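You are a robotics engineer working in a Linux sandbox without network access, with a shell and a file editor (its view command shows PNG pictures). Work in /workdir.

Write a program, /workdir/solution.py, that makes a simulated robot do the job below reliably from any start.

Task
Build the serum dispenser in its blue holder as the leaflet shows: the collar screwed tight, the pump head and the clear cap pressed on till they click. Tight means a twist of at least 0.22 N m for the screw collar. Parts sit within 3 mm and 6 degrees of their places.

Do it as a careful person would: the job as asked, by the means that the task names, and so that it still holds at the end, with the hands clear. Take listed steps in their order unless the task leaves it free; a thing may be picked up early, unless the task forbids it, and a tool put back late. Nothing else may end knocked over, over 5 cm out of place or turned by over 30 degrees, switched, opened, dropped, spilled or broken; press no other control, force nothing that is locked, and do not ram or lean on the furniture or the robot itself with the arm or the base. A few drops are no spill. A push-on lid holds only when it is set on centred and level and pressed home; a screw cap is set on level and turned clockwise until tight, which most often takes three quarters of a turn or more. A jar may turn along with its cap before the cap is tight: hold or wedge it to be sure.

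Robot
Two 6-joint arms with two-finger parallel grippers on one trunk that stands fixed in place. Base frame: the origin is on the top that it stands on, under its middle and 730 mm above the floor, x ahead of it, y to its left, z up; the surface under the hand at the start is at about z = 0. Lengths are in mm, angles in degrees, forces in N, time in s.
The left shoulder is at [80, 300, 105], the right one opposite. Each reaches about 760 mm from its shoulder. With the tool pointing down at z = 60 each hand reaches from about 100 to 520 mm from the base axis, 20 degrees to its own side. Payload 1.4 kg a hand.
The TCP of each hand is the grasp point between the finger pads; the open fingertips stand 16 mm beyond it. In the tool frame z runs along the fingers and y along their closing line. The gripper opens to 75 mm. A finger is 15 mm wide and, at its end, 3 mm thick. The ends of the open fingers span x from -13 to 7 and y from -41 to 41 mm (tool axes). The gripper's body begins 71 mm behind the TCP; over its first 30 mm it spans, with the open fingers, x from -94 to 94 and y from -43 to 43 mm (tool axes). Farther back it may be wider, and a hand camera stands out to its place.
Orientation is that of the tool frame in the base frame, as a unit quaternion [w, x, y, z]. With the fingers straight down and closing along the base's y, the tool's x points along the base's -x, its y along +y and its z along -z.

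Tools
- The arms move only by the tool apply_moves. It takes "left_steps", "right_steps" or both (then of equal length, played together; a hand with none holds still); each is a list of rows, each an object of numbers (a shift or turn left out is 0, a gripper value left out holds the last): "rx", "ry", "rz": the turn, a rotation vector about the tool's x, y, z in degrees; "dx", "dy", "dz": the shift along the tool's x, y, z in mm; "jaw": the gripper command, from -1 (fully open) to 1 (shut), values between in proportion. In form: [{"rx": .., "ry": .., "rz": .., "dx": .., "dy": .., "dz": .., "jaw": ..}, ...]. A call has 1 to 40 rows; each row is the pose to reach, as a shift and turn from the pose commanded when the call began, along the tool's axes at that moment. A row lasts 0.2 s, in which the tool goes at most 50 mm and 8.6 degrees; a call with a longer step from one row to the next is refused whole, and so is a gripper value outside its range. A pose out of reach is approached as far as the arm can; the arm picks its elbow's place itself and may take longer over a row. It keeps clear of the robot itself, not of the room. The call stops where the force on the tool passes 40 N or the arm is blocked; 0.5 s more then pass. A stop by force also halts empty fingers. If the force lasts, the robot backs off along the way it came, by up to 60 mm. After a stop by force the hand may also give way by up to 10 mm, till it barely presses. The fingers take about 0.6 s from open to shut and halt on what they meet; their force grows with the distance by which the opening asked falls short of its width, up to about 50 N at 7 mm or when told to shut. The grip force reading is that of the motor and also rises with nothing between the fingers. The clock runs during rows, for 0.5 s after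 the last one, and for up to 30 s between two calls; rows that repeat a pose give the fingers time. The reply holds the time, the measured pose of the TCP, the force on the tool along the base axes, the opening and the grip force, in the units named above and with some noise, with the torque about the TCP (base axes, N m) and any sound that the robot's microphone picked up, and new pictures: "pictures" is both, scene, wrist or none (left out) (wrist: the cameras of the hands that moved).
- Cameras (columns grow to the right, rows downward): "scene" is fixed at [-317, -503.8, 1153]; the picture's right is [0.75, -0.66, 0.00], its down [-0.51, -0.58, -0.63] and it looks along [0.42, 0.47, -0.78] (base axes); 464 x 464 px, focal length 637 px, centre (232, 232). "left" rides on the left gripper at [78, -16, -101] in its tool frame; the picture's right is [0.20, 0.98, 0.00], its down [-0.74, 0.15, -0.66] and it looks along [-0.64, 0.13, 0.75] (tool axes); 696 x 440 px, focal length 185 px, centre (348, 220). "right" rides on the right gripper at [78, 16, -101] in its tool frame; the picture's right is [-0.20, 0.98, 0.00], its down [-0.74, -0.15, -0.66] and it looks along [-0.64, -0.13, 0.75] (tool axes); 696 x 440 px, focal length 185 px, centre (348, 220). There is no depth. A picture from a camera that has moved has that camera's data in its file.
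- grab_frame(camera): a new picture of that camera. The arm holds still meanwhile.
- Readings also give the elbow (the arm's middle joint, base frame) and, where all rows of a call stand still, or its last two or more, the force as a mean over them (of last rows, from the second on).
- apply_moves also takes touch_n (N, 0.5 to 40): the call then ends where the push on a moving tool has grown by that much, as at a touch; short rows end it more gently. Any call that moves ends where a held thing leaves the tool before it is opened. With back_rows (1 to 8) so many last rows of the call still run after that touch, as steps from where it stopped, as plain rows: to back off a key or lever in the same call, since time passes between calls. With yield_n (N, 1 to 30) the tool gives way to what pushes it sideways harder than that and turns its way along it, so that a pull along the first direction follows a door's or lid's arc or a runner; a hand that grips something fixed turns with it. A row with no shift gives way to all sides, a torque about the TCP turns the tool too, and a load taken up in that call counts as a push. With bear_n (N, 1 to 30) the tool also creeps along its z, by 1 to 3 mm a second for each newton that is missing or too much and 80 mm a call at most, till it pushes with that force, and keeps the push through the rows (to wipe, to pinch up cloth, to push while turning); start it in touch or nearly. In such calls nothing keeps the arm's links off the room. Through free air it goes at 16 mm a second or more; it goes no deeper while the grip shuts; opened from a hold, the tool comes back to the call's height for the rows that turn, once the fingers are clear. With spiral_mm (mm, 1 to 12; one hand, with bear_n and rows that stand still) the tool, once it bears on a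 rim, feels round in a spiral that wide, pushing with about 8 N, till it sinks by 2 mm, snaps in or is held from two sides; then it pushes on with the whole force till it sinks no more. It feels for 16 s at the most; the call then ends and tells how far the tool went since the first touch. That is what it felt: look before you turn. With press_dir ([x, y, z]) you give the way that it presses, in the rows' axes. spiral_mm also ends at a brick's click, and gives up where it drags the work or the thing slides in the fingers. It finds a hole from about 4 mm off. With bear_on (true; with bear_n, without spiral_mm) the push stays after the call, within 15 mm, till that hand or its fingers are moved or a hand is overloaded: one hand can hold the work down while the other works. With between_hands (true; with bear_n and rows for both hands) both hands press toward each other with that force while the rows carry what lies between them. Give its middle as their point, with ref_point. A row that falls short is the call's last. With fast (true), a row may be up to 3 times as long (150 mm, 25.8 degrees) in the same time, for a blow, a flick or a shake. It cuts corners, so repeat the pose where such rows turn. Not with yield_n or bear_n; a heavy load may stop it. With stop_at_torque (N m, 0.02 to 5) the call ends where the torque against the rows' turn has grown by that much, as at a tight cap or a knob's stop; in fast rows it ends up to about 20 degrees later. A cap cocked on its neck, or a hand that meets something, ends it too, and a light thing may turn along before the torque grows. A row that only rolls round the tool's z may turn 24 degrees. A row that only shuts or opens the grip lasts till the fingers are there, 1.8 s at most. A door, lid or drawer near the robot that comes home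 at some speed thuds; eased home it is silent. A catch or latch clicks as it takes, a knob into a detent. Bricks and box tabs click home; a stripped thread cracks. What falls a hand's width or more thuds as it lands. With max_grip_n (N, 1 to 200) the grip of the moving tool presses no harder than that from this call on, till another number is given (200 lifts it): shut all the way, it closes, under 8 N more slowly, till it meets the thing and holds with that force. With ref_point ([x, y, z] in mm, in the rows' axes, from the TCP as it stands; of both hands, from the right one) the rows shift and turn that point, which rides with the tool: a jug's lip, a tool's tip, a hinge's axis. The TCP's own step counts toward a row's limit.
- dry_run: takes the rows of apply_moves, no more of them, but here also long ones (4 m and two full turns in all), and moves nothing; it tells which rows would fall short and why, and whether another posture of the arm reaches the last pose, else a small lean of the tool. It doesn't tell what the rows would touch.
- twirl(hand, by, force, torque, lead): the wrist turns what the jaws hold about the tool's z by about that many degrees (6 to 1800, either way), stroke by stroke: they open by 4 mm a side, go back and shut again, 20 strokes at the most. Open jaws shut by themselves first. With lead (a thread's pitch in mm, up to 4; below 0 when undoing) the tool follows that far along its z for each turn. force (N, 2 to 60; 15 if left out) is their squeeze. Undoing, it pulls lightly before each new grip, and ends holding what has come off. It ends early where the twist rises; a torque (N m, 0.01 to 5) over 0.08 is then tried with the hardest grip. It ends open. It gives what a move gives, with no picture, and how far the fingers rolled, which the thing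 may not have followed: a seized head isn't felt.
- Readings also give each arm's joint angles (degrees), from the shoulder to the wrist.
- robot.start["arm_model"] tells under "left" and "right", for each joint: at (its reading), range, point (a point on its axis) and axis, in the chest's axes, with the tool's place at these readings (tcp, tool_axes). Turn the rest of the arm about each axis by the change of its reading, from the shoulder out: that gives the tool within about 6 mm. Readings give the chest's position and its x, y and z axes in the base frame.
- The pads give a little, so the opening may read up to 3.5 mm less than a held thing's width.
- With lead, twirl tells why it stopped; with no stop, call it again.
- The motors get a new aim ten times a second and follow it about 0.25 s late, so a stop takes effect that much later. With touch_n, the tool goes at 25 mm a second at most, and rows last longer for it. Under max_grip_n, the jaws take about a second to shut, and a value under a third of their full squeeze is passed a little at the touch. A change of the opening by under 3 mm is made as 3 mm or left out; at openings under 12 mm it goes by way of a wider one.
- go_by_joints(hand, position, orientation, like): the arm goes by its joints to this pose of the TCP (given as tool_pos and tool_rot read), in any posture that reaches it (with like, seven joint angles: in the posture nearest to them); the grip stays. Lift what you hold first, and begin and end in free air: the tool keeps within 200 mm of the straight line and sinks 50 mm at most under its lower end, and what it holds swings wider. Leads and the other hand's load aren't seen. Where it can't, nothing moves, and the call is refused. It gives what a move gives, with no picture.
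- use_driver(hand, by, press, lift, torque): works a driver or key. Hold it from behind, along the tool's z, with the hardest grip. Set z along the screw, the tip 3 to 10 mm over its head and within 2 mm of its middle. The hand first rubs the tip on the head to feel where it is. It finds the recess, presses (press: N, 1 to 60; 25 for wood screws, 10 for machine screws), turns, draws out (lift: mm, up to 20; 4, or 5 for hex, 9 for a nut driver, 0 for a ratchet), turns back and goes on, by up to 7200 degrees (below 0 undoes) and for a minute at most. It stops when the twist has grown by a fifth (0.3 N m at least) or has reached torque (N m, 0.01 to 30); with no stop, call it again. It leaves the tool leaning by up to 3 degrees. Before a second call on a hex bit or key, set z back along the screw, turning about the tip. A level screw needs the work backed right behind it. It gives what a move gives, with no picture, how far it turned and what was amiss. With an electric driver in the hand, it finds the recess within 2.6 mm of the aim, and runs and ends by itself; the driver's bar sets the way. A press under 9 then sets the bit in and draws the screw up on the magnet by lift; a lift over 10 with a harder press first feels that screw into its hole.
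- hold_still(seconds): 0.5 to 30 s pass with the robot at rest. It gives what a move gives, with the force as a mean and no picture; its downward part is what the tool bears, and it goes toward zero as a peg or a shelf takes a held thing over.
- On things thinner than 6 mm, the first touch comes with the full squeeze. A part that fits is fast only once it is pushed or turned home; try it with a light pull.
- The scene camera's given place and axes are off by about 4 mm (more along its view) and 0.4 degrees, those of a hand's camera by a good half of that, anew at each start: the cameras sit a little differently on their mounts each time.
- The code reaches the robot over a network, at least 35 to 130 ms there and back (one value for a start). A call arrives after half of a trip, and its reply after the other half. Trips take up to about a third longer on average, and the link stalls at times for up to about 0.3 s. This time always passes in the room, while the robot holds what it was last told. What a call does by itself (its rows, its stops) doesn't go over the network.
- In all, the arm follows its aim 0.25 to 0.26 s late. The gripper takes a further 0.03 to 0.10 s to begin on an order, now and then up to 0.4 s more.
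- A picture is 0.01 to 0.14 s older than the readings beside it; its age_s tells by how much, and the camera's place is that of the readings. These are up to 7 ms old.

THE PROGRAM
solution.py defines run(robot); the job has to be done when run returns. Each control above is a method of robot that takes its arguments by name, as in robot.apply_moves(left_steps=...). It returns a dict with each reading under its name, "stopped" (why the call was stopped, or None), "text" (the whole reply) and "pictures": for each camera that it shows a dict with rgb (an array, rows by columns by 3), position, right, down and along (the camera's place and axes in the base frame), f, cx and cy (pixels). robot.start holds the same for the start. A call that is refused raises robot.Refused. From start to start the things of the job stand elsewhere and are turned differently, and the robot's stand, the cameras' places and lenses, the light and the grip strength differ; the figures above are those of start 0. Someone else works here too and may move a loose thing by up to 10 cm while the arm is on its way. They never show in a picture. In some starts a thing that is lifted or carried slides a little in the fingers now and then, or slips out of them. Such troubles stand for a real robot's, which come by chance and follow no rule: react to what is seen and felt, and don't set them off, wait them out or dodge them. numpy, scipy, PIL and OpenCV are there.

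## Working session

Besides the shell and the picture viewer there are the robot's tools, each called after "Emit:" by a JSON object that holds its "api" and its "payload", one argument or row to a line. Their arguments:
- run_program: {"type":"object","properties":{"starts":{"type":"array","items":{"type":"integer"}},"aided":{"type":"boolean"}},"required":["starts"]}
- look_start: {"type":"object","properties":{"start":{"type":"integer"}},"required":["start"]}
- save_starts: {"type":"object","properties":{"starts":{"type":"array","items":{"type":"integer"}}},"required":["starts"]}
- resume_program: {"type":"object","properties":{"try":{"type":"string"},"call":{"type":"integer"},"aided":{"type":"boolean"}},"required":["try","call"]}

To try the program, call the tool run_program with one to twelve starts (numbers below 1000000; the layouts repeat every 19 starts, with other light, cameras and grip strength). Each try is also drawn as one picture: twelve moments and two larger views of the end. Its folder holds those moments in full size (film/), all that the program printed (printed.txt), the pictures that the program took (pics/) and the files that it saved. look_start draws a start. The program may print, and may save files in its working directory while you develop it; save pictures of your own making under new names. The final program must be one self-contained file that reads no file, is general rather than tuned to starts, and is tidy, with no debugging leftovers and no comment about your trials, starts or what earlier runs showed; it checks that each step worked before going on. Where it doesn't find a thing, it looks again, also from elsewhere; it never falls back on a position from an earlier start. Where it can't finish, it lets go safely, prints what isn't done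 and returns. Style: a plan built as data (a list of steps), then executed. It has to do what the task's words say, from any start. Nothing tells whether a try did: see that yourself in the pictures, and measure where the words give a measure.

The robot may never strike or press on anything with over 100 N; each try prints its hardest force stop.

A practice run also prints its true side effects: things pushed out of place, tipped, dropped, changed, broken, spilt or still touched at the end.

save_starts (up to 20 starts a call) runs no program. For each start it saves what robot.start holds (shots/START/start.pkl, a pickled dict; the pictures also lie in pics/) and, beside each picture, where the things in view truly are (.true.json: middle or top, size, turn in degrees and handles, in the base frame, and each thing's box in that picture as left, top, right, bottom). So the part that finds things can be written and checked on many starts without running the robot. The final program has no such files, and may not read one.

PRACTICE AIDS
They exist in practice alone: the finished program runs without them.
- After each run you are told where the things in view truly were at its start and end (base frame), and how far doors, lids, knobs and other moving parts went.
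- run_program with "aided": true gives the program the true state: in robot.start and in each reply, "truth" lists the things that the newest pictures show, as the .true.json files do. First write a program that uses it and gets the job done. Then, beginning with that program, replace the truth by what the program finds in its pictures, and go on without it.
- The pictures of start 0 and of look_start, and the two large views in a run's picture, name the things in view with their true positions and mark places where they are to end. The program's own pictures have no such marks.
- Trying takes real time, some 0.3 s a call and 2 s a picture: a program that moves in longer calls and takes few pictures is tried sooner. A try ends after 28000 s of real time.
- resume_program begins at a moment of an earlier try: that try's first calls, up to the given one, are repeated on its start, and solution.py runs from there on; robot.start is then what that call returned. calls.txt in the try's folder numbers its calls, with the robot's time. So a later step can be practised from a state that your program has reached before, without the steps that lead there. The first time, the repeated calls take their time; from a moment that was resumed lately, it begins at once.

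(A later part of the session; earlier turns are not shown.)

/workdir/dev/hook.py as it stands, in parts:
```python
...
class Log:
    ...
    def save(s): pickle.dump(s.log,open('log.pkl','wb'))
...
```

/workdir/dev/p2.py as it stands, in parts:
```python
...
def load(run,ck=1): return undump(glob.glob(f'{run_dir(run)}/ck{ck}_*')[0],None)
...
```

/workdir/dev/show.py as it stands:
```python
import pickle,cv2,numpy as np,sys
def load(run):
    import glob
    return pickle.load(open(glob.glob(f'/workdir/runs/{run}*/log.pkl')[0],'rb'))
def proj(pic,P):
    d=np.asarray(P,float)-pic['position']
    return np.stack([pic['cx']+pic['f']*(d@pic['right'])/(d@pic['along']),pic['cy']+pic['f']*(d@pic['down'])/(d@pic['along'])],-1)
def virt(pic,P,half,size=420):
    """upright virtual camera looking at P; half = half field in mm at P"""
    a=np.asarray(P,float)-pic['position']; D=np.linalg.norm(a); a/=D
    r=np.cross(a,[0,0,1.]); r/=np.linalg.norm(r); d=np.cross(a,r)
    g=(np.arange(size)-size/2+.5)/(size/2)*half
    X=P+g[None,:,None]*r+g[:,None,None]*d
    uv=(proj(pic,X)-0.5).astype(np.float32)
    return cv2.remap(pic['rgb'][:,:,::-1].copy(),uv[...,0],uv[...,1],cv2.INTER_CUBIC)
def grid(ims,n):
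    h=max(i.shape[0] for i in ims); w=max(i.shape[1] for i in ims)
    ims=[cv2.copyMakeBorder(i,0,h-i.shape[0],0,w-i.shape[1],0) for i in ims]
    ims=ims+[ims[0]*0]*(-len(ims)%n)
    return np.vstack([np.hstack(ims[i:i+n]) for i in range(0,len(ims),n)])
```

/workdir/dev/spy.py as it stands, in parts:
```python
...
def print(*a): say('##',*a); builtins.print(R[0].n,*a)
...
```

```bash
cd /workdir; cat src/b_shapes.py src/c_vision.py
```

```text
# ------------------------------------------------------------------ shapes

@dataclass(frozen=True)
class Section:
    """A level cut through a thing: a rectangle with rounded corners."""
    x: float
    y: float
    corner: float
    at: tuple = (0.0, 0.0)

    def distance(self, points):
        x, y = (np.abs(points[..., i] - self.at[i]) - half + self.corner for i, half in enumerate((self.x, self.y)))
        outside = np.sqrt(np.maximum(x, 0) ** 2 + np.maximum(y, 0) ** 2)
        return outside + np.minimum(np.maximum(x, y), 0) - self.corner

    @cache
    def border(self):
        angles = np.radians(np.arange(0.5, 361))
        outward = np.c_[np.cos(angles), np.sin(angles)]
        return self.at + self.corner * outward + np.sign(outward) * [self.x - self.corner, self.y - self.corner]

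    @cache
    def rim(self, z):
        """Evenly spaced points round the section at height z, with their tangents."""
        border = self.border()
        run = np.r_[0, np.cumsum(np.linalg.norm(np.diff(border, axis=0), axis=1))]
        count = int(np.clip(run[-1] / 2.5, 12, 48))
        marks = (np.arange(count)[:, None] + [0.5, 0.45, 0.55]) * run[-1] / count
        x, y = (np.interp(marks, run, side) for side in border.T)
        points = np.stack([x, y, np.full_like(x, z)], -1)
        return points[:, 0], unit(points[:, 2] - points[:, 1])

    def flanks(self, bottom, top, eye):
        """Points on the two upright lines that bound the section as the eye sees it."""
        border = self.border()
        aside = wrap(bearing(border - eye[:2]) - bearing(-eye))
        count = int(np.clip((top - bottom) / 3, 1, 14))
        heights = bottom + (np.arange(count) + 0.5) * (top - bottom) / count
        points = np.array([[*border[i], z] for i in (aside.argmin(), aside.argmax()) for z in heights])
        return points, np.broadcast_to(UP, points.shape)


def disc(radius, at=(0.0, 0.0)):
    return Section(radius, radius, radius, at)


def square(half, corner=0.0):
    return Section(half, half, corner)


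@dataclass(frozen=True)
class Shape:
    """A thing that stands on its origin."""
    name: str
    solids: tuple           # (section, bottom, top), from the foot up
    rims: tuple             # (section, height) of the edges that show
    patches: tuple          # (radius, height) of the rings where its tone shows
    tone: tuple             # the ranges of its brightness, red, blue and roughness against the table's
    bore: tuple = None      # (section, bottom) of the opening in its top
    symmetry: float = 0.0   # the turn after which it looks the same, 0 if it is round
    tilts: tuple = (90.0,)  # at which it can lie on its side

    @property
    def height(self):
        return self.solids[-1][2]

    @property
    def radius(self):
        return max(np.linalg.norm(section.border(), axis=1).max() for section, _, _ in self.solids)

    @cached_property
    def corners(self):
        return np.concatenate([section.rim(z)[0] for section, *ends in self.solids for z in ends])

    def resting(self, tilt):
        """Its pose on the table with its middle over the origin and its top leaning toward x by that much."""
        pose = twist([0, tilt, 0, 0, 0, 0]) @ shift(z=-self.height / 2)
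        return shift(z=-carry(pose, self.corners)[:, 2].min()) @ pose

    def distance(self, points, hollow=False):
        z = points[..., 2]
        gap = np.min([np.maximum(section.distance(points), np.maximum(bottom - z, z - top))
                      for section, bottom, top in self.solids], axis=0)
        if hollow and self.bore:
            gap = np.maximum(gap, np.minimum(-self.bore[0].distance(points), z - self.bore[1]))
        return gap

    def outline(self, eye):
        curves = [section.rim(z) for section, z in self.rims]
        curves += [section.flanks(bottom, top, eye) for section, bottom, top in self.solids if top - bottom > 4]
        return tuple(np.concatenate(part) for part in zip(*curves))


ANY = (-9.0, 9.0)
PLATE, SOCKET, BODY = Section(40.1, 48.1, 4.0), square(29, 2.5), square(19.8, 3.8)
HOLDER = Shape("holder",
               solids=((PLATE, 0, 5.4), (SOCKET, 5.4, 37.5)),
               rims=((PLATE, 0.5), (PLATE, 5.4), (SOCKET, 37.5), (square(23), 38),
                     *((disc(4, (x, y)), 6.8) for x in (-31.1, 31.1) for y in (-39.1, 39.1))),
               patches=((27, 37.5), (33, 30), (38, 5)), tone=(ANY, (-0.65, -0.12), (0.25, 0.7), ANY),
               bore=(square(23), 6), symmetry=180)
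CASE = Shape("case",
             solids=((BODY, 0, 71.8), (disc(18.1), 71.8, 82)),
             rims=((BODY, 0.2), (BODY, 71.8), (disc(17.7), 81.8), (disc(16.1), 82)),
             patches=((20, 12), (20, 30), (20, 66)), tone=(ANY, (0.12, 0.5), (0.2, 0.7), ANY),
             bore=(disc(16.1), 3), symmetry=90)
CARTRIDGE = Shape("cartridge",
                  solids=((disc(14.95), 0, 88),),
                  rims=((disc(14.95), 0.9), (disc(15), 72), (disc(15), 88), (disc(8.05), 87.2)),
                  patches=((15, 15), (15, 38), (15, 60)), tone=(ANY, (0.2, 0.42), (0, 0.15), ANY),
                  bore=(disc(9), 70))
INSERT = Shape("pump insert",
               solids=((disc(7.7), 0, 14), (disc(14.5), 14, 15.5), (disc(9), 15.5, 25.3), (disc(2.85), 25.3, 45.5)),
               rims=((disc(7.7), 0.7), (disc(14.5), 14), (disc(14.6), 15.5), (disc(8.9), 25.3),
                     (disc(2.85), 26.3), (disc(2.85), 45)),
               patches=((11.5, 15.5), (6, 25)), tone=((0.08, 0.8), (-0.03, 0.05), (-0.08, 0), ANY),
               tilts=(64.0, 111.0))
COLLAR = Shape("collar",
               solids=((disc(20.7), 0, 24), (disc(17.5), 24, 30.7)),
               rims=((disc(20.7), 0.8), (disc(20.6), 24), (disc(17.5), 30.7), (disc(9.25), 30.7)),
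               patches=((20.7, 6), (20.7, 16), (14, 31)), tone=(ANY, (0.1, 0.3), (-0.8, -0.25), ANY),
               bore=(disc(9.25), 0))
SPRING = Shape("spring",
               solids=((disc(5.8), 0, 12),),
               rims=((disc(5.9), 0), (disc(6), 12), (disc(3.2), 12)),
               patches=((5, 12), (6, 8), (0, 12)), tone=(ANY, (-0.05, 0.06), (-0.1, 0.03), (0.07, 0.8)),
               bore=(disc(3.2), 0))
HEAD = Shape("pump head",
             solids=((disc(10.8), 0, 23.3), (disc(9.5), 23.3, 25)),
             rims=((disc(10.8), 0.3), (disc(10.9), 23.3), (disc(2.65), 25.2)),
             patches=((11, 7), (11, 17), (7, 25)), tone=((-2.5, -0.5), (-0.07, 0.08), (-0.07, 0.07), ANY))
CAP = Shape("cap",
            solids=((disc(19.9), 0, 42),),
            rims=((disc(20.2), -0.1), (disc(20.2), 2.4), (disc(19.1), 42)),
            patches=((20, 12), (20, 22), (20, 32)), tone=((-0.5, 0.05), (0.025, 0.11), (0.02, 0.11), ANY))


@dataclass(eq=False)
class Thing:
    shape: Shape
    pose: np.ndarray

    @property
    def at(self):
        return self.pose[:3, 3]

    @property
    def middle(self):
        return self.at + self.pose[:3, 2] * self.shape.height / 2

    @property
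    def spot(self):
        return self.middle * [1, 1, 0]

    @property
    def lies(self):
        return tilt_of(self.pose) > 30

    @property
    def symmetry(self):
        return 360.0 if self.lies else self.shape.symmetry

    def distance(self, points, hollow=False):
        return self.shape.distance((points - self.at) @ self.pose[:3, :3], hollow)

    def moved(self, motion):
        return Thing(self.shape, motion @ self.pose)


# ------------------------------------------------------------------ pictures

# The hand in its tool frame. A finger is given from its inner face outward: (x, thickness, z).
FINGER = np.array([(x, y, z) for z, far, near, thick in ((16.5, -2, 7, 3), (8, -10, 8, 4), (0, -18, 8, 8),
                                                       (-20, -38, 8, 12), (-40, -65, 8, 25), (-60, -90, 8, 33))
                   for x in (far, near) for y in (0, thick)], float)
PALM = grid([-100, 10], [-52, 52], [-58, -105])
SIGHT_STEPS = np.geomspace(0.8, 160, 56)
EDGE_NOISE = 0.3


class View:
    """One picture of a hand camera, and where it was taken."""

    def __init__(self, arm, picture):
        self.arm, self.slack, self.push, self.width = arm, arm.slack, arm.push, arm.width
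        self.q = arm.solve(lens_pose(picture) @ inv(arm.lens), arm.q, arm.chain)[0]
        self.rgb, self.focal = picture["rgb"], picture["f"]
        self.centre = np.array([picture["cx"], picture["cy"]])
        self.locate()

    def locate(self):
        self.tool = self.arm.true_chain(self.q, self.slack, push=self.push)[0]
        self.camera = self.tool @ self.arm.mount
        self.__dict__.pop("hidden", None)

    @property
    def eye(self):
        return self.camera[:3, 3]

    def pixels(self, points):
        local = (points - self.eye) @ self.camera[:3, :3]
        return self.centre + self.focal * local[..., :2] / np.maximum(local[..., 2:], 1.0)

    def rays(self, pixels):
        slopes = (pixels - self.centre) / self.focal
        return unit(np.concatenate([slopes, np.ones_like(slopes[..., :1])], -1) @ self.camera[:3, :3].T)

    @cached_property
    def hidden(self):
        """1 where the hand itself fills the picture, and along its margin."""
        mask = np.zeros(self.rgb.shape[:2], np.uint8)
        for corners in [PALM] + [(FINGER + [0, self.width / 2, 0]) * [1, side, 1] for side in (-1, 1)]:
            hull = cv2.convexHull(self.pixels(carry(self.tool, corners)).astype(np.int32))
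            cv2.fillConvexPoly(mask, hull, 1)
        mask[[0, -1]] = mask[:, [0, -1]] = 1
        return cv2.dilate(mask, np.ones((5, 5), np.uint8))

    def shows(self, points):
        return sample(self.hidden, self.pixels(points), cv2.INTER_NEAREST) == 0

    @cached_property
    def tones(self):
        """Brightness, red, blue and roughness of each pixel, against those of the table."""
        logs = np.log(cv2.GaussianBlur(self.rgb, (0, 0), 0.7).astype(np.float32) + 12)
        light, hue = logs.mean(2), logs[..., ::2] - logs[..., 1:2]
        ground = grid(np.arange(0, 450, 10.0), self.eye[1] + np.arange(-400, 400, 10.0), [0.0])
        greys = sample(hue, self.pixels(ground[self.shows(ground)]))
        greys = np.r_[greys[np.linalg.norm(greys, axis=1) < 0.2], np.zeros((10, 2))]
        around = np.log(cv2.medianBlur(self.rgb.mean(2).astype(np.uint8), 61).astype(np.float32) + 12)
        rough = np.sqrt(cv2.GaussianBlur((light - cv2.GaussianBlur(light, (0, 0), 2)) ** 2, (0, 0), 1.2))
        return np.dstack([light - around, hue - np.median(greys, axis=0), rough]).astype(np.float16)

    def likeness(self, tone):
        """From 0 to 1 for each pixel: how well it has that tone."""
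        low, high = np.float32(tone).T
        off = np.square(np.square(np.square((2 * self.tones - low - high) / (high - low))))
        return np.exp2(-off @ np.ones(4, np.float32))

    def grain(self, blur):
        """The direction of the edges as a doubled angle, fading out where there are none."""
        image = cv2.GaussianBlur(self.rgb.astype(np.float32), (0, 0), 0.6)
        dx, dy = (cv2.Sobel(image, -1, *order, scale=1 / 8) for order in ((1, 0), (0, 1)))
        parts = np.stack([dx * dx - dy * dy, 2 * dx * dy, dx * dx + dy * dy], -1).sum(2)
        parts = parts[..., :2] / (parts[..., 2:] + 25)
        return cv2.GaussianBlur(parts, (0, 0), blur)

    def edges(self, pixels, normals, reach):
        """How far along each normal the likeliest edge lies, and how clear it is."""
        steps = np.arange(-reach - 1, reach + 1.01, 0.25)
        along = normals[:, None, ::-1] * [1, -1]
        line = pixels[:, None] + steps[:, None] * normals[:, None]
        image = self.rgb.astype(np.float32)
        strip = np.mean([sample(image, line + k * along, cv2.INTER_CUBIC) for k in (-1, 0, 1)], axis=0)
        rise = np.linalg.norm(strip[:, 6:] - strip[:, :-6], axis=2)
        before, here, after, steps = rise[:, :-2], rise[:, 1:-1], rise[:, 2:], steps[4:-4]
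        peaks = here * ((here > before) & (here >= after))
        best = np.arange(len(peaks)), (np.sqrt(peaks) * np.exp(-(steps / reach) ** 2)).argmax(1)
        bend = np.minimum(before - 2 * here + after, -1e-6)[best]
        offsets = steps[best[1]] + 0.25 * np.clip((before - after)[best] / (2 * bend), -1, 1)
        return offsets, np.clip((peaks[best] - 5) / 20, 0, 1)

    def trace(self, thing, others=()):
        """The points of a thing's outline that can be seen from here, and their normals in the picture."""
        points, tangents = thing.shape.outline((self.eye - thing.at) @ thing.pose[:3, :3])
        points, tangents = carry(thing.pose, points), tangents @ thing.pose[:3, :3].T
        seen = self.shows(points)
        sight = points[:, None] + unit(self.eye - points)[:, None] * SIGHT_STEPS[:, None]
        seen &= thing.distance(sight, hollow=True).min(1) > -0.2
        for other in others:
            if other is not thing and np.linalg.norm(other.middle - sight, axis=-1).min() < other.shape.height + 40:
                seen &= other.distance(sight[:, 4:], hollow=True).min(1) > 0.2
        points, tangents = points[seen], tangents[seen]
        return points, unit(self.pixels(points + 0.2 * tangents) - self.pixels(points))[:, ::-1] * [1, -1]


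def sample(image, pixels, method=cv2.INTER_LINEAR):
    flat = np.clip(pixels - 0.5, -9, 9999).reshape(-1, 2).astype(np.float32)
    rows = np.resize(flat, (len(flat) // 1024 + 1, 1024, 2))
    values = cv2.remap(image, rows, None, method, borderMode=cv2.BORDER_REPLICATE)
    return values.reshape((-1,) + image.shape[2:])[:len(flat)].reshape(pixels.shape[:-1] + image.shape[2:])


def agreement(view, grain, outlines, normals):
    """For each outline, how well the picture's edges run along it, summed over its points."""
    doubled = np.c_[normals[:, 0] ** 2 - normals[:, 1] ** 2, 2 * normals[:, 0] * normals[:, 1]]
    return np.tensordot(sample(grain, view.pixels(outlines)), doubled)


@dataclass
class Fit:
    motion: np.ndarray      # carries the things from where they were thought to be to where they are seen
    evidence: np.ndarray    # rows of (weights, miss): what the edges alone say of a further twist of the pivot
    match: float            # the share of the outline that lies on an edge
    count: int              # the number of outline points in sight


def fit(views, things, pivot, spread, others=(), reaches=(3, 2, 1.5, 1.2, 1.2)):
    """Moves things as one body till their outlines lie on the pictures' edges.

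    The body may turn about and shift along the pivot's axes by about spread.
    """
    spread, change = np.maximum(spread, 1e-4), np.zeros(6)
    for reach in reaches:
        at = pivot @ twist(change)
        body = [thing.moved(at @ inv(pivot)) for thing in things]
        rows, hits = [np.zeros((7, 7))], [np.zeros(0)]
        for view in views:
            for thing in body:
                points, normals = view.trace(thing, body + [other for other in others if other not in things])
                if not len(points):
                    continue
                pixels = view.pixels(points)
                offsets, clear = view.edges(pixels, normals, reach)
                rates = np.stack([((view.pixels(points + 0.1 * axis) - pixels) * normals).sum(1) / 0.1
                                  for axis in at[:3, :3].T], -1)
                turns = np.radians(np.cross(carry(inv(at), points), rates))
                trust = clear / (1 + (3 * offsets / reach) ** 2) * min(1, 25 / len(points))
                rows.append(np.c_[turns, rates, offsets] * np.sqrt(trust)[:, None] / EDGE_NOISE)
                hits.append(np.minimum(2 * clear, 1) * np.exp(-(offsets / 0.7) ** 4))
        evidence = np.linalg.qr(np.concatenate(rows), mode="r")[:6]
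        step = np.linalg.lstsq(np.r_[evidence[:, :6], np.diag(1 / spread)], np.r_[evidence[:, 6], -change / spread])[0]
        change = change + step
    evidence[:, 6] -= evidence[:, :6] @ step
    hits = np.concatenate(hits)
    return Fit(pivot @ twist(change) @ inv(pivot), evidence, hits.sum() / max(len(hits), 1), len(hits))


def fit_on_table(views, thing, others, spread):
    """Slides a thing over the table onto the pictures' edges; gives it as moved, and the fit."""
    seen = fit(views, [thing], shift(*thing.spot), [0, 0, 4 if thing.symmetry else 0, spread, spread, 0], others)
    return thing.moved(seen.motion), seen


def search(views, thing, span, step, others=(), yaws=(0.0,), blur=1.2):
    """The level shift within span, and the turn, at which a thing's outline agrees best with the pictures."""
    marks = np.arange(-span, span + step / 2, step)
    shifts = grid(marks, marks, [0.0])
    grains = [view.grain(blur) for view in views]
    best = (-1.0, thing)
    for yaw in yaws:
        turned = thing.moved(upright(thing.spot, yaw) @ shift(*-thing.spot))
        total, count = np.zeros(len(shifts)), 10
        for view, grain in zip(views, grains):
            points, normals = view.trace(turned, [other for other in others if other is not thing])
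            total += agreement(view, grain, points + shifts[:, None], normals)
            count += len(points)
        if total.max() / count > best[0]:
            best = (total.max() / count, turned.moved(shift(*shifts[total.argmax()])))
    return best


def clarity(views, thing, others):
    """How well a thing's outline agrees with the pictures' edges where it is, up to 1."""
    return search(views, thing, 0, 1, others, blur=0.5)[0]


def tone_scores(views, shape, poses):
    """For each pose of a shape, how much the pictures show its tone there and not beside it."""
    inside = [(r * np.cos(a), r * np.sin(a), z) for r, z in shape.patches for a in (-0.8, 0, 0.8)]
    wide, height = max(4 + 1.2 * shape.radius, 15), shape.height
    beside = [(0, side * wide, height * share) for side in (-1, 1) for share in (0.25, 0.75)]
    from_top, from_foot = (inside + beside + [(side, 0, 0), (-side, 0, height)] for side in (wide, -wide))
    middles = poses[..., :3, 3] + height / 2 * poses[..., :3, 2]
    total, weight = np.zeros(poses.shape[:-2]), np.full(poses.shape[:-2], 0.3)
    for view in views:
        seen = view.shows(middles)
        away = np.einsum("ni,nij->nj", view.eye - middles[seen], poses[seen][:, :3, :3])
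        marks = np.where(away[:, 2, None, None] > 0, from_top, from_foot)
        points = carry(poses[seen] @ upright(np.zeros(3), bearing(away)), marks)
        likeness, shown = sample(view.likeness(shape.tone), view.pixels(points)), view.shows(points)
        trust = shown.mean(1) ** 2 * np.minimum(1, (240 / np.linalg.norm(away, axis=1)) ** 2)
        total[seen] += trust * (likeness[:, :len(inside)].mean(1) - likeness[:, len(inside):].mean(1))
        weight[seen] += trust
    return total / weight


def best_spots(scores, spots, apart, count):
    """The spots at the highest peaks of the scores."""
    scores = scores.copy()
    for _ in range(count):
        best = scores.argmax()
        if scores[best] < 0.1:
            break
        yield spots[best]
        scores[np.linalg.norm(spots - spots[best], axis=1) < apart] = 0


def sharpest(views, thing, count):
    """The views in which a thing looks largest."""
    shown = [view for view in views if view.shows(thing.middle) and np.linalg.norm(view.eye - thing.at) < 480]
    return sorted(shown, key=lambda view: (thing.at - view.eye) @ view.camera[:3, 2])[:count]


def candidates(views, shape, tilt, spots, others):
    """Things of that shape that may rest at that tilt on the spots, each with its score."""
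    model = Thing(shape, shape.resting(tilt))
    yaws = np.arange(0, 360 if model.lies else 1, 30.0)
    tones = np.max([tone_scores(views, shape, upright(spots, yaw) @ model.pose) for yaw in yaws], axis=0)
    span = max(6, shape.height / 3 * model.lies)
    for spot in best_spots(tones, spots, shape.radius + span, 3 if model.lies else 8):
        thing = model.moved(shift(*spot))
        near = sharpest(views, thing, 6)
        thing = search(near, thing, span, 1.5, others, np.arange(0, model.symmetry or 1, 7.5))[1]
        thing = fit_on_table(near, thing, others, 3)[0]
        yield max(tone_scores(near, shape, thing.pose[None])[0], 0) * clarity(near, thing, others), thing


def find(views, shape, tilts, spots, others):
    """The score of the likeliest thing of that shape, and that thing; one that lies has to show more clearly."""
    found = [(score * (0.7 if tilt else 1), thing) for tilt in tilts
             for score, thing in candidates(views, shape, tilt, spots, others)]
    return max(found, key=lambda entry: entry[0], default=(0.0, None))


def point_cloud(views):
    """Points on whatever has a pattern, each met by rays from several pictures."""
    sift, marks, points = cv2.SIFT_create(1000, 3, 0.015), [], [np.zeros((0, 3))]
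    for view in views:
        keys, looks = sift.detectAndCompute(cv2.cvtColor(view.rgb, cv2.COLOR_RGB2GRAY), 1 - view.hidden)
        if len(keys) > 10:
            rays = view.rays(np.array([key.pt for key in keys]) + 0.25).astype(np.float32)
            marks.append((view.eye.astype(np.float32), rays, np.sqrt(looks / looks.sum(1, keepdims=True))))
    for (eye, rays, looks), (eye2, rays2, looks2) in combinations(marks, 2):
        base = eye2 - eye
        alike = looks @ looks2.T * (np.abs(unit(np.cross(rays, base)) @ rays2.T) < 0.005)
        best, first = alike.argmax(1), alike.max(1)
        alike[np.arange(len(best)), best] = 0
        normal = np.cross(rays, rays2[best])
        depths = [(np.cross(base, ray) * normal).sum(1) / ((normal ** 2).sum(1) + 1e-9) for ray in (rays2[best], rays)]
        good = (first > 0.87) & (1 - first < 0.6 * (1 - alike.max(1))) & (np.linalg.norm(normal, axis=1) > 0.12)
        good &= (np.min(depths, 0) > 140) & (np.max(depths, 0) < 650)
        met = (eye + rays * depths[0][:, None])[good]
        points.append(np.delete(met, cKDTree(met).query_pairs(8, output_type="ndarray")[:, 1], axis=0))
    points = np.concatenate(points)
    return points[cKDTree(points).query_ball_point(points, 4, return_length=True) >= 3]


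def leaning_board(points):
    """Points all over the largest leaning face in the cloud, blank parts included."""
    points = points[(points[:, 2] > 25) & (points[:, 2] < 300)]
    normals = turn(np.outer(np.arange(-60, 61, 1.5), UP))[:, None] @ turn(np.outer(np.arange(10, 40, 1.5), [0, 1, 0]))
    normals = normals[..., 0].reshape(-1, 3)
    counts = np.array([np.histogram(points @ normal, np.arange(-200, 900, 6))[0] for normal in normals])
    if counts.max() < 20:
        return np.zeros((0, 3))
    which, layer = np.unravel_index(counts.argmax(), counts.shape)
    normal, depth = normals[which], -197 + 6 * layer
    across = unit(np.cross(UP, normal))
    upward = np.cross(normal, across)
    ends = np.percentile(points[np.abs(points @ normal - depth) < 5] @ across, [1, 99])
    face = grid(np.arange(ends[0] - 50, ends[1] + 50, 8), np.arange(-600, 900, 8)) @ [across, upward]
    face += (depth - 4) * normal
    return face[(face[:, 2] > 0) & (face[:, 2] < 280)]
```

```bash
cd /workdir; cat src/d_calib.py src/e_bench.py; cat dev/spy.py dev/hook.py dev/w.py dev/w4.py dev/w5.py dev/lib.py
```

```text
# ------------------------------------------------------------------ calibration

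VIEW_SCATTER = np.array([0.1, 0.1, 0.1, 0.3, 0.3, 0.3])


@dataclass
class Sighting:
    """A thing that stands on the table, as one picture shows it."""
    view: View
    thing: Thing
    seen: np.ndarray        # its pose in the camera's frame
    evidence: np.ndarray


def sight(view, thing, guess=None, others=(), reaches=(2, 1.5, 1.2, 1.2)):
    """A sighting of the thing near its known pose, or near the guess, if its outline is there."""
    guess = guess or thing
    spread = [2, 2, 2 if guess.shape.symmetry else 0, 4, 4, 4]
    found = fit([view], [guess], guess.pose, spread, [other for other in others if other is not thing], reaches)
    if found.count < 25 or found.match < 0.45:
        return None
    scatter = found.evidence[:, :6] * VIEW_SCATTER
    evidence = np.linalg.solve(np.linalg.cholesky(np.eye(6) + scatter @ scatter.T), found.evidence)
    return Sighting(view, thing, inv(view.camera) @ found.motion @ guess.pose, evidence)


def adjust(sightings, rounds=4, tolerance=3.0):
    """Finds the arms' errors and the things' places that explain all sightings best."""
    arms = list(dict.fromkeys(s.view.arm for s in sightings))
    things = list(dict.fromkeys(s.thing for s in sightings))
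    size, split = len(ERROR_SPREAD), len(ERROR_SPREAD) * len(arms)
    state = np.concatenate([(arm.errors - USUAL_ERRORS) / ERROR_SPREAD for arm in arms] + [np.zeros(3 * len(things))])
    pull = np.r_[np.ones(split), np.ravel([(0.01, 0.01, 0.01 if t.shape.symmetry else 100) for t in things])]
    evidence = np.array([s.evidence for s in sightings])
    unseen = inv([s.seen for s in sightings])

    def unpack(states):
        errors = USUAL_ERRORS + ERROR_SPREAD * states[:, :split].reshape(len(states), -1, size)
        moves = states[:, split:].reshape(len(states), -1, 3)
        return errors, np.array([t.pose for t in things]) @ upright(moves * [1, 1, 0], moves[..., 2])

    def misses(states):
        errors, poses = unpack(states)
        cameras = np.zeros((len(states), len(sightings), 4, 4))
        for i, arm in enumerate(arms):
            own = [k for k, s in enumerate(sightings) if s.view.arm is arm]
            q, slack = (np.array([getattr(sightings[k].view, key) for k in own]) for key in ("q", "slack"))
            tools = arm.true_chain(q, slack, errors[:, i, None])[0]
            cameras[:, own] = tools @ arm.lens @ twist(errors[:, i, None, MOUNT])
        gaps = twist_of(unseen @ inv(cameras) @ poses[:, [things.index(s.thing) for s in sightings]])
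        return (evidence[..., :6] @ gaps[..., None])[..., 0] - evidence[..., 6]

    for left in range(rounds, 0, -1):
        miss = misses(state + 1e-3 * np.eye(len(state) + 1, len(state), -1))
        trust = 1 / np.sqrt(1 + (miss[0] ** 2).sum(1, keepdims=True) / (tolerance * 1.5 ** (left - 1)) ** 2)
        rates = ((miss[1:] - miss[0]) * trust).reshape(len(state), -1).T / 1e-3
        state -= np.linalg.lstsq(np.r_[rates, np.diag(pull)], np.r_[(miss[0] * trust).ravel(), pull * state])[0]
    errors, poses = unpack(state[None])
    for arm, found in zip(arms, errors[0]):
        arm.errors = found
    for thing, found in zip(things, poses[0]):
        thing.pose = found
    return np.linalg.norm(misses(np.r_[state[:split], np.zeros(3 * len(things))][None])[0], axis=1)


# ------------------------------------------------------------------ the bench

SWEEP = (35, 0, -35, -65)       # bearings of the first look round, counted away from the other arm
# Where to look at a place from: ahead of it, beside it, height, the hand's yaw and its pitch.
VIEWPOINTS = ((-20, -120, 135, -30, 10), (-40, -90, 140, 45, 15), (-90, 0, 135, 0, 35), (0, 0, 130, 0, 10),
              (40, 0, 200, 0, 30), (-40, 90, 140, -45, 15), (-20, 120, 135, 30, 10))
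HOLDER_REACH = 540.0
SURE_SCORE, LEAST_SCORE = 0.17, 0.1
TABLE_TONE = ((-0.25, 0.25), (-0.06, 0.06), (-0.06, 0.06), (-0.06, 0.06))
TRUNK = Shape("trunk", ((disc(55), 0, 65), (disc(28), 65, 600)), (), (), ())
SHOULDER = Shape("shoulder", ((disc(60), 0, 150),), (), (), ())


def spots_round(middle, radius, step):
    marks = np.arange(-radius, radius + 1.0, step)
    spots = grid(marks, marks, [0.0])
    spots = spots[np.linalg.norm(spots, axis=1) <= radius] + middle * [1, 1, 0]
    return spots[spots[:, 0] > 10]


def ring_pose(arm, swing):
    """A pose high up and close to the arm's foot, clear of all that stands on the table."""
    return hand_pose(arm.foot + turn(swing * UP) @ [205, 0, 180], swing, 10)


def viewpoints(arm, middle):
    """The poses within the arm's reach from which to look at a place from several sides."""
    swing = bearing(middle - arm.foot)
    for ahead, beside, height, yaw, pitch in VIEWPOINTS:
        poses = hand_pose(middle + turn(swing * UP) @ [ahead, beside, height], swing + yaw, pitch + np.arange(0, 25, 8))
        eyes = (poses @ arm.mount)[:, :3, 3]
        good = (arm.solve(poses)[1] > 4) & (np.hypot(*(eyes - arm.foot)[:, :2].T) > 90) & (eyes[:, 2] > 125)
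        if good.any():
            yield poses[good.argmax()]


class Bench:
    """What is known of the table: the holder, the stack in it, the loose parts and what else is in the way."""

    def __init__(self, robot):
        self.robot = robot
        self.arms = [Arm(robot, side) for side in ("left", "right")]
        self.views = [View(arm, robot.start["pictures"][arm.side]) for arm in self.arms]
        self.sightings, self.stack, self.loose = [], [], {}
        self.holder, self.clutter, self.clutter_girth = None, None, None
        self.frame = [Thing(TRUNK, np.eye(4))] + [Thing(SHOULDER, shift(*arm.foot)) for arm in self.arms]

    @property
    def things(self):
        return [self.holder, *self.stack, *self.loose.values()]

    @property
    def workers(self):
        return [arm for arm in self.arms if np.linalg.norm(self.holder.at - arm.foot) < HOLDER_REACH]

    def look(self, arm):
        return View(arm, self.robot.grab_frame(camera=arm.side)["pictures"][arm.side])

    def sweep(self, swings):
        for arm in self.arms:
            arm.move(ring_pose(arm, bearing(arm.pose[:3, 3] - arm.foot)))
        for arm in self.arms:
            for swing in swings:
                arm.move(ring_pose(arm, swing * arm.outward))
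                self.views.append(self.look(arm))
            arm.move(ring_pose(arm, 25 * arm.outward))

    def spot_holder(self, view, spots, yaws):
        """The holder as one picture shows it, to a camera that is not yet calibrated."""
        for spot in best_spots(tone_scores([view], HOLDER, upright(spots)), spots, 60, 3):
            score, guess = search([view], Thing(HOLDER, upright(spot)), 18, 3, yaws=yaws, blur=1.8)
            sighting = sight(view, self.holder, guess, reaches=(5, 4, 3, 2, 1.5, 1.2, 1.2))
            if score > 0.3 and sighting:
                return sighting
        return None

    def find_holder(self):
        for swings in (SWEEP, (80, 55, 15, -15, -50, -80)):
            self.sweep(swings)
            seen = [self.spot_holder(view, spots_round(view.eye, 480, 6), np.arange(-90, 90, 6.0))
                    for view in self.views]
            poses = np.array([s.view.camera @ s.seen for s in seen if s]).reshape(-1, 4, 4)
            votes = (np.linalg.norm(poses[:, None, :3, 3] - poses[:, :3, 3], axis=2) < 60).sum(1)
            if len(poses) and votes.max() >= 2:
                best = poses[votes.argmax()]
                self.holder = Thing(HOLDER, upright(best[:3, 3] * [1, 1, 0], bearing(best[:3, 0])))
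                return
        raise Failed("the blue holder was not found")

    def circle_holder(self, arm):
        for pose in viewpoints(arm, self.holder.at):
            arm.move(pose)
            self.views.append(self.look(arm))
        arm.move(ring_pose(arm, 25 * arm.outward))

    def calibrate(self, rounds=3):
        """Adjusts arms and places to the sightings; the stack goes with the holder."""
        before = self.holder.pose
        adjust(self.sightings, rounds)
        for thing in self.stack:
            thing.pose = self.holder.pose @ inv(before) @ thing.pose
        for view in self.views:
            view.locate()

    def sight_all(self, views, things):
        seen = (sight(view, thing, others=self.things) for view in views for thing in things
                if np.linalg.norm(view.eye - thing.at) < 420)
        return [sighting for sighting in seen if sighting]

    def free_spots(self, middle, radius):
        spots = spots_round(middle, radius, 3)
        return spots[np.min([thing.distance(spots + UP) for thing in self.things], axis=0) > 3]

    def bare_spots(self, thing):
        """A few spots round the holder, best near a thing, where the table is bare and has room for it."""
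        spots = spots_round(self.holder.at, 240, 15)
        patches = spots[:, None] + grid([-25, 0, 25], [-25, 0, 25], [0])
        shown = np.array([view.shows(patches) & (np.linalg.norm(view.eye - patches, axis=2) < 450) for view in self.views])
        alike = np.array([sample(view.likeness(TABLE_TONE), view.pixels(patches)) for view in self.views])
        bare = ((alike * shown).sum(0) / (shown.sum(0) + 1)).min(1) > 0.45
        gaps = [other.distance(spots + 5 * UP) for other in self.things + self.frame if other is not thing]
        room = np.min([*gaps, self.clutter.query(spots + 20 * UP)[0]], axis=0) - thing.shape.height / 2
        scores = bare * (np.minimum(room, 60) - 5) / (1 + np.linalg.norm(spots - thing.spot, axis=1) / 200)
        return np.array([*best_spots(scores, spots, 70, 6)]).reshape(-1, 3)

    def survey(self, shapes):
        """Finds the holder, calibrates the arms on it, then finds the parts and maps what else stands there."""
        self.find_holder()
        for arm in self.workers:
            self.circle_holder(arm)
        self.views = [view for view in self.views if view.arm in self.workers]
        yaws = bearing(self.holder.pose[:3, 0]) + np.arange(-12, 13, 3.0)
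        seen = (self.spot_holder(view, spots_round(self.holder.at, 75, 4), yaws) for view in self.views)
        self.sightings = [sighting for sighting in seen if sighting]
        for rounds in (8, 4, 4):
            if len(self.sightings) < 4:
                raise Failed("the holder was not seen well enough to calibrate the arms")
            self.calibrate(rounds)
            self.sightings = self.sight_all(self.views, [self.holder])
        for shape in shapes:
            score, found = find(self.views, shape, [0], self.free_spots(self.holder.at, 380), self.things)
            if score > SURE_SCORE:
                self.loose[shape] = found
        for _ in range(2):
            self.sightings = self.sight_all(self.views, self.things)
            self.calibrate()
        self.map_clutter()

    def map_clutter(self):
        """Keeps the leaflet's face, and a column under every other point that belongs to no part."""
        cloud = point_cloud(self.views)
        cloud = cloud[(cloud[:, 2] > 8) & (np.min([t.distance(cloud) for t in self.things + self.frame], axis=0) > 12)]
        board = leaning_board(cloud)
        rest = cloud[(cKDTree(board).query(cloud)[0] > 20) & (cloud[:, 2] < 170)]
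        rest = rest[cKDTree(rest).query_ball_point(rest, 35, return_length=True) >= 6]
        columns = np.concatenate([rest * [1, 1, share] for share in (0.2, 0.4, 0.6, 0.8, 1)])
        self.clutter = cKDTree(np.r_[board, columns, [[0, 0, -999]]])
        self.clutter_girth = np.r_[np.zeros(len(board)), np.tile(2 + 0.3 * rest[:, 2], 5), 0]

# ---- dev logging
import builtins,traceback
LAST=[None]; IM=[]; LINES=[]; R=[None]
def say(*a): LINES.append(f'{R[0].n:4d} '+' '.join(str(x) for x in a))
def print(*a): say('##',*a); builtins.print(R[0].n,*a)
def r1(x): return np.round(np.asarray(x,float),1)
def spy(owner,name,after):
    f=getattr(owner,name) if owner else globals()[name]
    def g(*a,**k):
        pre=after(None,True,*a,**k)
        try: r=f(*a,**k)
        except Failed as e: say(name,'FAILED',e); raise
        after(r,pre,*a,**k); return r
    if owner: setattr(owner,name,g)
    else: globals()[name]=g
FITS=[]
_fit=fit
def fit(*a,**k):
    r=_fit(*a,**k); FITS.append(r); del FITS[:-12]; return r
def fs(f): return f'm{f.match:.2f}/{f.count}'
def _glance(r,pre,view,thing,others,span):
    if pre is True: return 0
    say('glance',thing.shape.name,None if r is None else r1((r.at-thing.at)[:2]),fs(FITS[-1]),'tone %.2f'%tone_scores([view],thing.shape,(r or thing).pose[None])[0],'tip z %.1f'%(view.tool@shift(*FINGERTIP))[2,3],'w',view.width)
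    if r is None or view.width<PARTS[thing.shape].width+5: IM.append(draw(view,[r or thing],half=50 if r else 110,size=220,text=f'{R[0].n} glance'))
spy(None,'glance',_glance)
def _gr(r,pre,b,thing,h):
    if pre is True: return thing.pose
    v=LAST[0]; thing=b.in_hand(v)[0]; say('gripped',r1((thing.pose-pre)[:2,3]),fs(FITS[-1]),'in tool',r1((b.arm.grip@shift(z=h))[:3,3]),'w',b.arm.width,b.arm.reply[b.arm.side+'_grasp_force'])
    IM.append(draw(v,[thing],half=50,size=220,text=f'{R[0].n} gripped'))
spy(Builder,'see_gripped',_gr)
TRUTH={}; SEEN=['square outer case','serum cartridge','pump insert','return spring','screw collar','pump head','clear cap']
_grab=Bench.look
def look(b,arm):
    v=LAST[0]=_grab(b,arm)
    for t in R[0].log[-1][2].get('truth') or []:
        now=np.r_[t['centre'],t['tilt']]; was=TRUTH.get(t['name']); TRUTH[t['name']]=now
        if was is not None and np.abs(now-was).max()>1.5:
            say('      TRUE',t['name'],now,'(was',was,')' if not arm.held else ') est %s'%r1(Thing(arm.held,v.tool@arm.grip).middle))
    return v
Bench.look=look
def _held(r,pre,b,view):
    if pre is True: FITS.clear(); return b.first_grip
    c=shift(2,0,8); say('  held',r1(twist_of(inv(c)@b.arm.grip@inv(pre)@c)),fs(FITS[0]),*['%.2f'%f.match for f in FITS[1:]],'SLID' if b.first_grip is not pre else '','w',b.arm.width)
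spy(Builder,'see_held',_held)
def _stack(r,pre,b,view):
    if pre is True: return 0
    n=2 if b.bench.stack else 1; H=b.bench.holder.pose
    say('  stack drift',r1((r@H)[:3,3]-H[:3,3]),'case',r1(twist_of(inv(H)@b.bench.stack[0].pose)[2:5]) if n==2 else '',*[fs(f) for f in FITS[-n:]],'| foot',r1((inv(b.axis)@view.tool@b.arm.grip)[:3,3]) if b.arm.held else '','tilt %.1f'%tilt_of(view.tool@b.arm.grip) if b.arm.held else '')
spy(Builder,'see_stack',_stack)
def _line(r,pre,b,h,w):
    if pre is True: return 0
    v=LAST[0]; t=b.in_hand(v)
    if w<1: IM.append(draw(v,t+[b.bench.holder]+b.bench.stack,c=t[0].at,half=55,size=220,text=f'{R[0].n} lined'))
spy(Builder,'line_up',_line)
CL=[]; _cl=clarity
def clarity(*a): CL.append(_cl(*a)); return CL[-1]
def _meas(r,pre,b,part,hs):
    if pre is True: CL.clear(); return 0
    shape=part.shape; say('measure',shape.name,None if r is None else round(r,1),np.round(CL,2))
    t=Thing(shape,b.axis@shift(z=hs[0] if r is None else r)); IM.append(draw(LAST[0],[t,b.bench.holder]+b.bench.stack,c=t.at+UP*shape.height*.7,half=55,size=220,text=f'{R[0].n} sits'))
spy(Builder,'measure',_meas)
TR=[]
_lean=Arm.lean
def lean(arm,goal,push=0.0,rows=1):
    r=_lean(arm,goal,push,rows); P=arm.pose@(arm.grip if arm.held else shift(*FINGERTIP))
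    TR.append(f"{P[2,3]:.1f}@{push:.0f}/{arm.reply[arm.side+'_contact_force'][2]:.0f}"+(' '+arm.reply['heard'] if 'heard' in arm.reply else '')+(' STOP '+r if r else '')); return r
Arm.lean=lean
def _feed(r,pre,arm,*a,**k):
    if pre is True: TR.clear(); return arm.pose
    say('feed',r1(a),' '.join(TR),'| side',r1((arm.pose-pre)[:2,3]),'w',arm.width)
spy(Arm,'feed',_feed)
def _feel(r,pre,arm,*a):
    if pre is True: return arm.pose
    say('spiral',r1((arm.pose-pre)[:3,3]),arm.reply['stopped'],arm.reply.get('heard',''))
spy(Arm,'feel_round',_feel)
def _settle(r,pre,arm,goal,*a):
    if pre is True: return (R[0].n,goal[:3,3]-arm.pose[:3,3])
    say('  settle',r1(pre[1]),'->',r1(goal[:3,3]-arm.pose[:3,3]),R[0].n-pre[0])
spy(Arm,'settle',_settle)
def _plan(r,pre,*a,**k):
    if pre is True: return 0
    say('plan',r[0].side,r1(r[1:]))
spy(None,'plan_hand',_plan); spy(None,'plan_strokes',_plan)
def _tw(r,pre,b,hold,angle,rows):
    if pre is True: return 0
    s=f"{angle:.0f}:{r:.2f}/{b.arm.reply[b.arm.side+'_ft_torque'][2]:.2f}"+(' '+b.arm.reply['heard'] if 'heard' in b.arm.reply else '')
    if LINES and 'twist' in LINES[-1]: LINES[-1]+=' '+s
    else: say('twist z %.1f w %.1f'%((b.arm.pose@shift(*FINGERTIP))[2,3],b.arm.width),s)
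spy(Builder,'twist_on',_tw)
_cand=candidates
def candidates(views,shape,tilt,*a):
    F=list(_cand(views,shape,tilt,*a)); say('  cand',shape.name,tilt,len(views),*['%.2f%s'%(s,t.spot[:2].round()) for s,t in F]); return F
def pitch_of(P): return np.degrees(np.arctan2(P[:3,2]@np.cross(P[:3,1],UP),-P[2,2]))
def desc(arm,P): r=P[:3,3]-arm.foot; return 'r %.0f yaw %.0f pitch %.0f z %.0f'%(np.hypot(*r[:2]),wrap(bearing(P[:3,1])-90-bearing(r)),pitch_of(P),P[2,3])
def _psd(r,pre,bench,t,*a):
    if pre is True: return 0
    say('plan set down',r[0].side,desc(r[0],t.pose@r[1]),'->',desc(r[0],r[2]@r[1]),'tilt %.0f'%tilt_of(r[2]),r1(r[2][:2,3]))
spy(None,'plan_set_down',_psd)
def _hunt(r,pre,b,shape):
    if pre is True: return 0
    t=b.bench.loose[shape]; say('hunt',shape.name,r1(t.middle),'tilt %.0f dir %.0f'%(tilt_of(t.pose),bearing(t.pose[:3,2])))
    IM.append(draw(LAST[0],[t],half=80,size=220,text=f'{R[0].n} hunt'))
spy(Builder,'hunt',_hunt)
_take=Arm.take
def take(arm,reply):
    if R[0] and reply.get('heard') and reply is not getattr(arm,'reply',None): say('HEARD',reply['heard'])
    return _take(arm,reply)
Arm.take=take
def play_plan(robot,ck=None,n=0,first=0,last=99,extra=None):
    R[0]=robot=Log(robot,n)
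    if ck:
        b=undump(ck,robot)
        for a in b.bench.arms: a.take(robot.start)
    else: b=Builder(robot)
    t0=_time.time()
    try:
        for number,(words,skill,*args) in list(enumerate(PLAN))[first:last]:
            say('=====',number,words)
            getattr(b,skill.__name__)(*args)
            say('time',round(_time.time()-t0),'robot',b.arm.reply['t'])
            keep=b.bench.sightings; b.bench.sightings=[]; dump(b,f'ck{number+1}_{robot.n}.pkl'); b.bench.sightings=keep
        if extra: extra(b)
        builtins.print('ALL DONE',robot.n,round(_time.time()-t0))
    except Failed as e: print('STOPPED',words,e); b.withdraw()
    except Exception: say(traceback.format_exc()); builtins.print(traceback.format_exc()[-600:])
    finally:
        robot.save(); open('spy.txt','w').write('\n'.join(LINES)+'\n')
        if IM: sheet(IM,7,'spy.png')

import pickle,glob,json,copy,time as _time
class Log:
    def __init__(s,robot,base=0):
        s._r=robot; s.start=robot.start; s.Refused=robot.Refused; s.log=[('start',{},robot.start)]; s.base=base
    def __getattr__(s,n):
        f=getattr(s._r,n)
        def g(**kw):
            r=f(**kw); s.log.append((n,kw,r)); return r
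        return g
    @property
    def n(s): return s.base+len(s.log)-1
    def save(s): pickle.dump(s.log,open('log.pkl','wb'))
np.set_printoptions(precision=2,suppress=True,linewidth=170)
_CL=('Bench','Arm','View','Thing','Sighting','Part','Builder','Fit')
class _P(pickle.Pickler):
    def persistent_id(s,o):
        if type(o).__name__ in ('Log','Tape','Fake'): return ('robot',)
        if isinstance(o,Shape): return ('shape',o.name)
        if isinstance(o,type) and o.__name__ in _CL: return ('cls',o.__name__)
        if isinstance(o,np.ndarray) and o.shape[:2] in((440,696),(464,464)) and id(o) not in s.keep: return ('none',)
class _U(pickle.Unpickler):
    def find_class(s,m,n):
        return globals()[n] if n in _CL else super().find_class(m,n)
    def persistent_load(s,p):
        if p[0]=='none': return None
        if p[0]=='cls': return globals()[p[1]]
        return s.robot if p[0]=='robot' else next(v for v in globals().values() if isinstance(v,Shape) and v.name==p[1])
def dump(b,name):
    with open(name,'wb') as f:
        p=_P(f); p.keep={id(v.rgb) for v in getattr(b,'bench',b).views if name.startswith('ck1_')}; p.dump(b)
def undump(name,robot):
    u=_U(open(name,'rb')); u.robot=robot; b=u.load()
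    for v in getattr(b,'bench',b).views: v.__dict__.pop('tones',None); v.__dict__.pop('hidden',None)
    return b
class Tape:
    """plays logged replies back"""
    def __init__(s,L): s.L=L; s.k=0; s.start=L[0][2]
    def __getattr__(s,n):
        def g(**kw):
            s.k+=1; assert s.L[s.k][0]==n,(s.k,n,s.L[s.k][0]); return s.L[s.k][2]
        return g
def draw(v,things,c=None,half=None,size=300,others=(),text=''):
    C=things[0].middle if c is None else np.asarray(c,float); half=half or max(things[0].shape.height*.7,things[0].shape.radius*1.2)+6
    a=C-v.eye; D=np.linalg.norm(a); a=a/D; r=unit(np.cross(a,UP)); d=np.cross(a,r); g=(np.arange(size)-size/2+.5)/(size/2)*half
    im=sample(np.ascontiguousarray(v.rgb[:,:,::-1]),v.pixels(C+g[None,:,None]*r+g[:,None,None]*d),cv2.INTER_CUBIC).copy()
    for t,col in zip(things,[(0,255,0),(0,255,255),(255,255,0),(255,0,255)]*3):
        P=v.trace(t,list(things)+list(others))[0]-v.eye; uv=np.c_[P@r,P@d]/(P@a)[:,None]*D/half*size/2+size/2-.5
        for u in uv: cv2.circle(im,(int(u[0]*16),int(u[1]*16)),13,col,-1,cv2.LINE_AA,4)
    cv2.putText(im,text,(3,14),0,.45,(0,0,0),3); cv2.putText(im,text,(3,14),0,.45,(0,255,255),1)
    return im
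def sheet(ims,n,name):
    ims=ims+[ims[0]*0]*(-len(ims)%n); cv2.imwrite(name,np.vstack([np.hstack(ims[i:i+n]) for i in range(0,len(ims),n)]))
def run(robot): play_plan(robot)
# practice of the recovery: every part is let fall once just after it is lifted
DROPPED=set(); RNG=np.random.default_rng()
_put=Builder.put
def put(b,part):
    if part.shape in WHICH and part.shape not in DROPPED:
        DROPPED.add(part.shape); arm=b.arm; h=RNG.uniform(15,70)
        arm.move(shift(z=h)@arm.pose,12); say('DROP',part.shape.name,round(h))
        arm.opening=min(part.width+6,75); arm.held=None
        o=arm.solve(shift(*RNG.normal(0,8,2),20)@arm.pose,arm.q)[0]
        arm.play(arm.order+(o-arm.order)*np.array([0,.3,.7,1,1])[:,None])
        raise Slipped('test drop')
    return _put(b,part)
Builder.put=put
WHICH=(CASE,CARTRIDGE,INSERT,COLLAR,SPRING,HEAD,CAP)
def run(robot): play_plan(robot)
def run(robot):
    arm=Arm(robot,'left'); arm.opening=58; arm.move(ring_pose(arm,0)); arm.move(hand_at(arm.foot+[250,0,100],0,0)); out=[]; rng=np.random.default_rng(0)
    while len(out)<900:
        r,sw,yaw,pitch,z=rng.uniform(70,230),rng.uniform(-135,60),rng.uniform(-100,100),rng.uniform(-50,45),rng.uniform(4,70)
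        P=hand_at(arm.foot+turn(sw*UP)@[r,0,z],sw+yaw,pitch); q,room=arm.solve(P)
        if room<1: continue
        row=twist_of(inv(arm.chain(arm.order)[0])@arm.chain(q)[0])
        t=robot.dry_run(left_steps=[dict(zip(("rx", "ry", "rz", "dx", "dy", "dz"), map(float, row)), jaw=-.5)])
        out.append((r,sw,yaw,pitch,z,P,q,t['text']))
        if len(out)<4: builtins.print(t)
    pickle.dump(out,open('dry.pkl','wb'))
"""loads src/*.py into this namespace + replay helpers"""
import sys,glob,pickle,json,time
sys.path.insert(0,'/workdir/dev')
for _f in sorted(glob.glob('/workdir/src/[a-z]_*.py')): exec(compile(open(_f).read(),_f,'exec'))
from show import grid as tile, virt
np.set_printoptions(precision=2,suppress=True,linewidth=190)
class Fake:
    def __init__(s,start): s.start=start
def survey_log(s): return pickle.load(open(f"/workdir/runs/{'009' if s<10 else '010'}_start{s}/log.pkl",'rb'))
def run_log(name): return pickle.load(open(run_dir(name)+'/log.pkl','rb'))
def replay(L):
    rb=Fake(L[0][2]); arms={s:Arm(rb,s) for s in ('left','right')}; V=[]; T={}
    for k,(n,kw,r) in enumerate(L):
        if 'left_tool_pos' in r:
            for a in arms.values(): a.take(r)
        for c,p in (r.get('pictures') or {}).items():
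            if c!='scene': v=View(arms[c],p); v.k=k; V.append(v)
        tr=r.get('truth') or []
        for t in tr: T[t['name']]=t
    return arms,V,T
NAMES={'square outer case':CASE,'serum cartridge':CARTRIDGE,'pump insert':INSERT,'return spring':SPRING,'screw collar':COLLAR,'pump head':HEAD,'clear cap':CAP}
exec(open('/workdir/dev/hook.py').read())
def views_of(run,ck=1):
    """the run's builder after step ck, and its views by call number"""
    b=undump(glob.glob(f'{run_dir(run)}/ck{ck}_*')[0],None); arms={a.side:a for a in b.bench.arms}; V={}; L=run_log(run)
    for k,(n,kw,r) in enumerate(L):
        if 'left_tool_pos' in r and k:
            for a in arms.values():
                if n!='apply_moves' or a.side+'_steps' in kw: a.take(r)
        if n=='grab_frame':
            v=View(arms[kw['camera']],r['pictures'][kw['camera']]); v.k=k; v.truth={NAMES[t['name']]:t for t in r.get('truth') or [] if t['name'] in NAMES}; V[k]=v
    return b,V
def run_dir(name):
    import os
    return f'/workdir/runs/{name}' if os.path.isdir(f'/workdir/runs/{name}') else glob.glob(f'/workdir/runs/{name}*')[0]
def as_view(d):
    v=View.__new__(View); v.__dict__.update(d); return v
SH={s.name:s for s in PARTS}
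```

```bash
cd /workdir; cp -r src dev/src_bak4; cat > dev/dr.py <<'E'
exec(open('/workdir/dev/lib.py').read())
import re,collections
D=pickle.load(open('/workdir/runs/037_start1/dry.pkl','rb'))
c=collections.Counter(re.sub(r'[-\d.]+','N',d[-1])[:260] for d in D)
for k,v in c.most_common(12): print(v,k)
X=np.array([d[:5] for d in D]); bad=np.array(["robot's body" in d[-1] for d in D]); print(bad.mean())
np.save('/workdir/dev/dryX.npy',np.c_[X,bad])
for r0 in range(70,230,20):
    print(r0,' '.join('%2d/%2d'%(bad[m].sum(),m.sum()) for p0 in range(-50,50,15) for m in [(X[:,0]>=r0)&(X[:,0]<r0+20)&(X[:,3]>=p0)&(X[:,3]<p0+15)]))
E
python3 dev/dr.py
```

```text
488 every row is in reach
164 left hand would fall short: row N (row N: the arm would meet the robot's body; short by N mm and N degrees; no clear posture reaches the last pose from here; it does with the tool turned by [N, N, N] degrees about the base axes)
159 left hand would fall short: row N (row N: the arm would meet the robot's body; short by N mm and N degrees; no clear posture reaches the last pose from here)
78 left hand would fall short: row N (row N: the arm would meet the robot's body; short by N mm and N degrees; another posture of the arm reaches the last pose)
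10 left hand would fall short: row N (row N: joint N at its end (N is at the shoulder); short by N mm and N degrees; another posture of the arm reaches the last pose)
1 left hand would fall short: row N (row N: joint N at its end (N is at the shoulder); short by N mm and N degrees; no clear posture reaches the last pose from here)
0.44555555555555554
70 14/20 19/23 21/21 15/15 20/20 12/12  0/ 0
90  7/18  6/15  9/17 17/18 18/20  9/ 9  2/ 2
110  5/14  8/24 14/32 10/17  9/16 11/12  4/ 4
130  2/17  5/18 10/26  6/12  7/18 10/18  3/ 4
150  6/18  3/18  5/20  6/21 10/20  9/24  3/ 6
170  6/20  1/10  5/23  2/15  2/17  6/21  2/ 2
190  4/ 9 10/25  5/20  3/17  3/20  9/18  2/ 8
210  2/ 8  8/23  7/21  1/12  4/22  3/15  1/ 5
```

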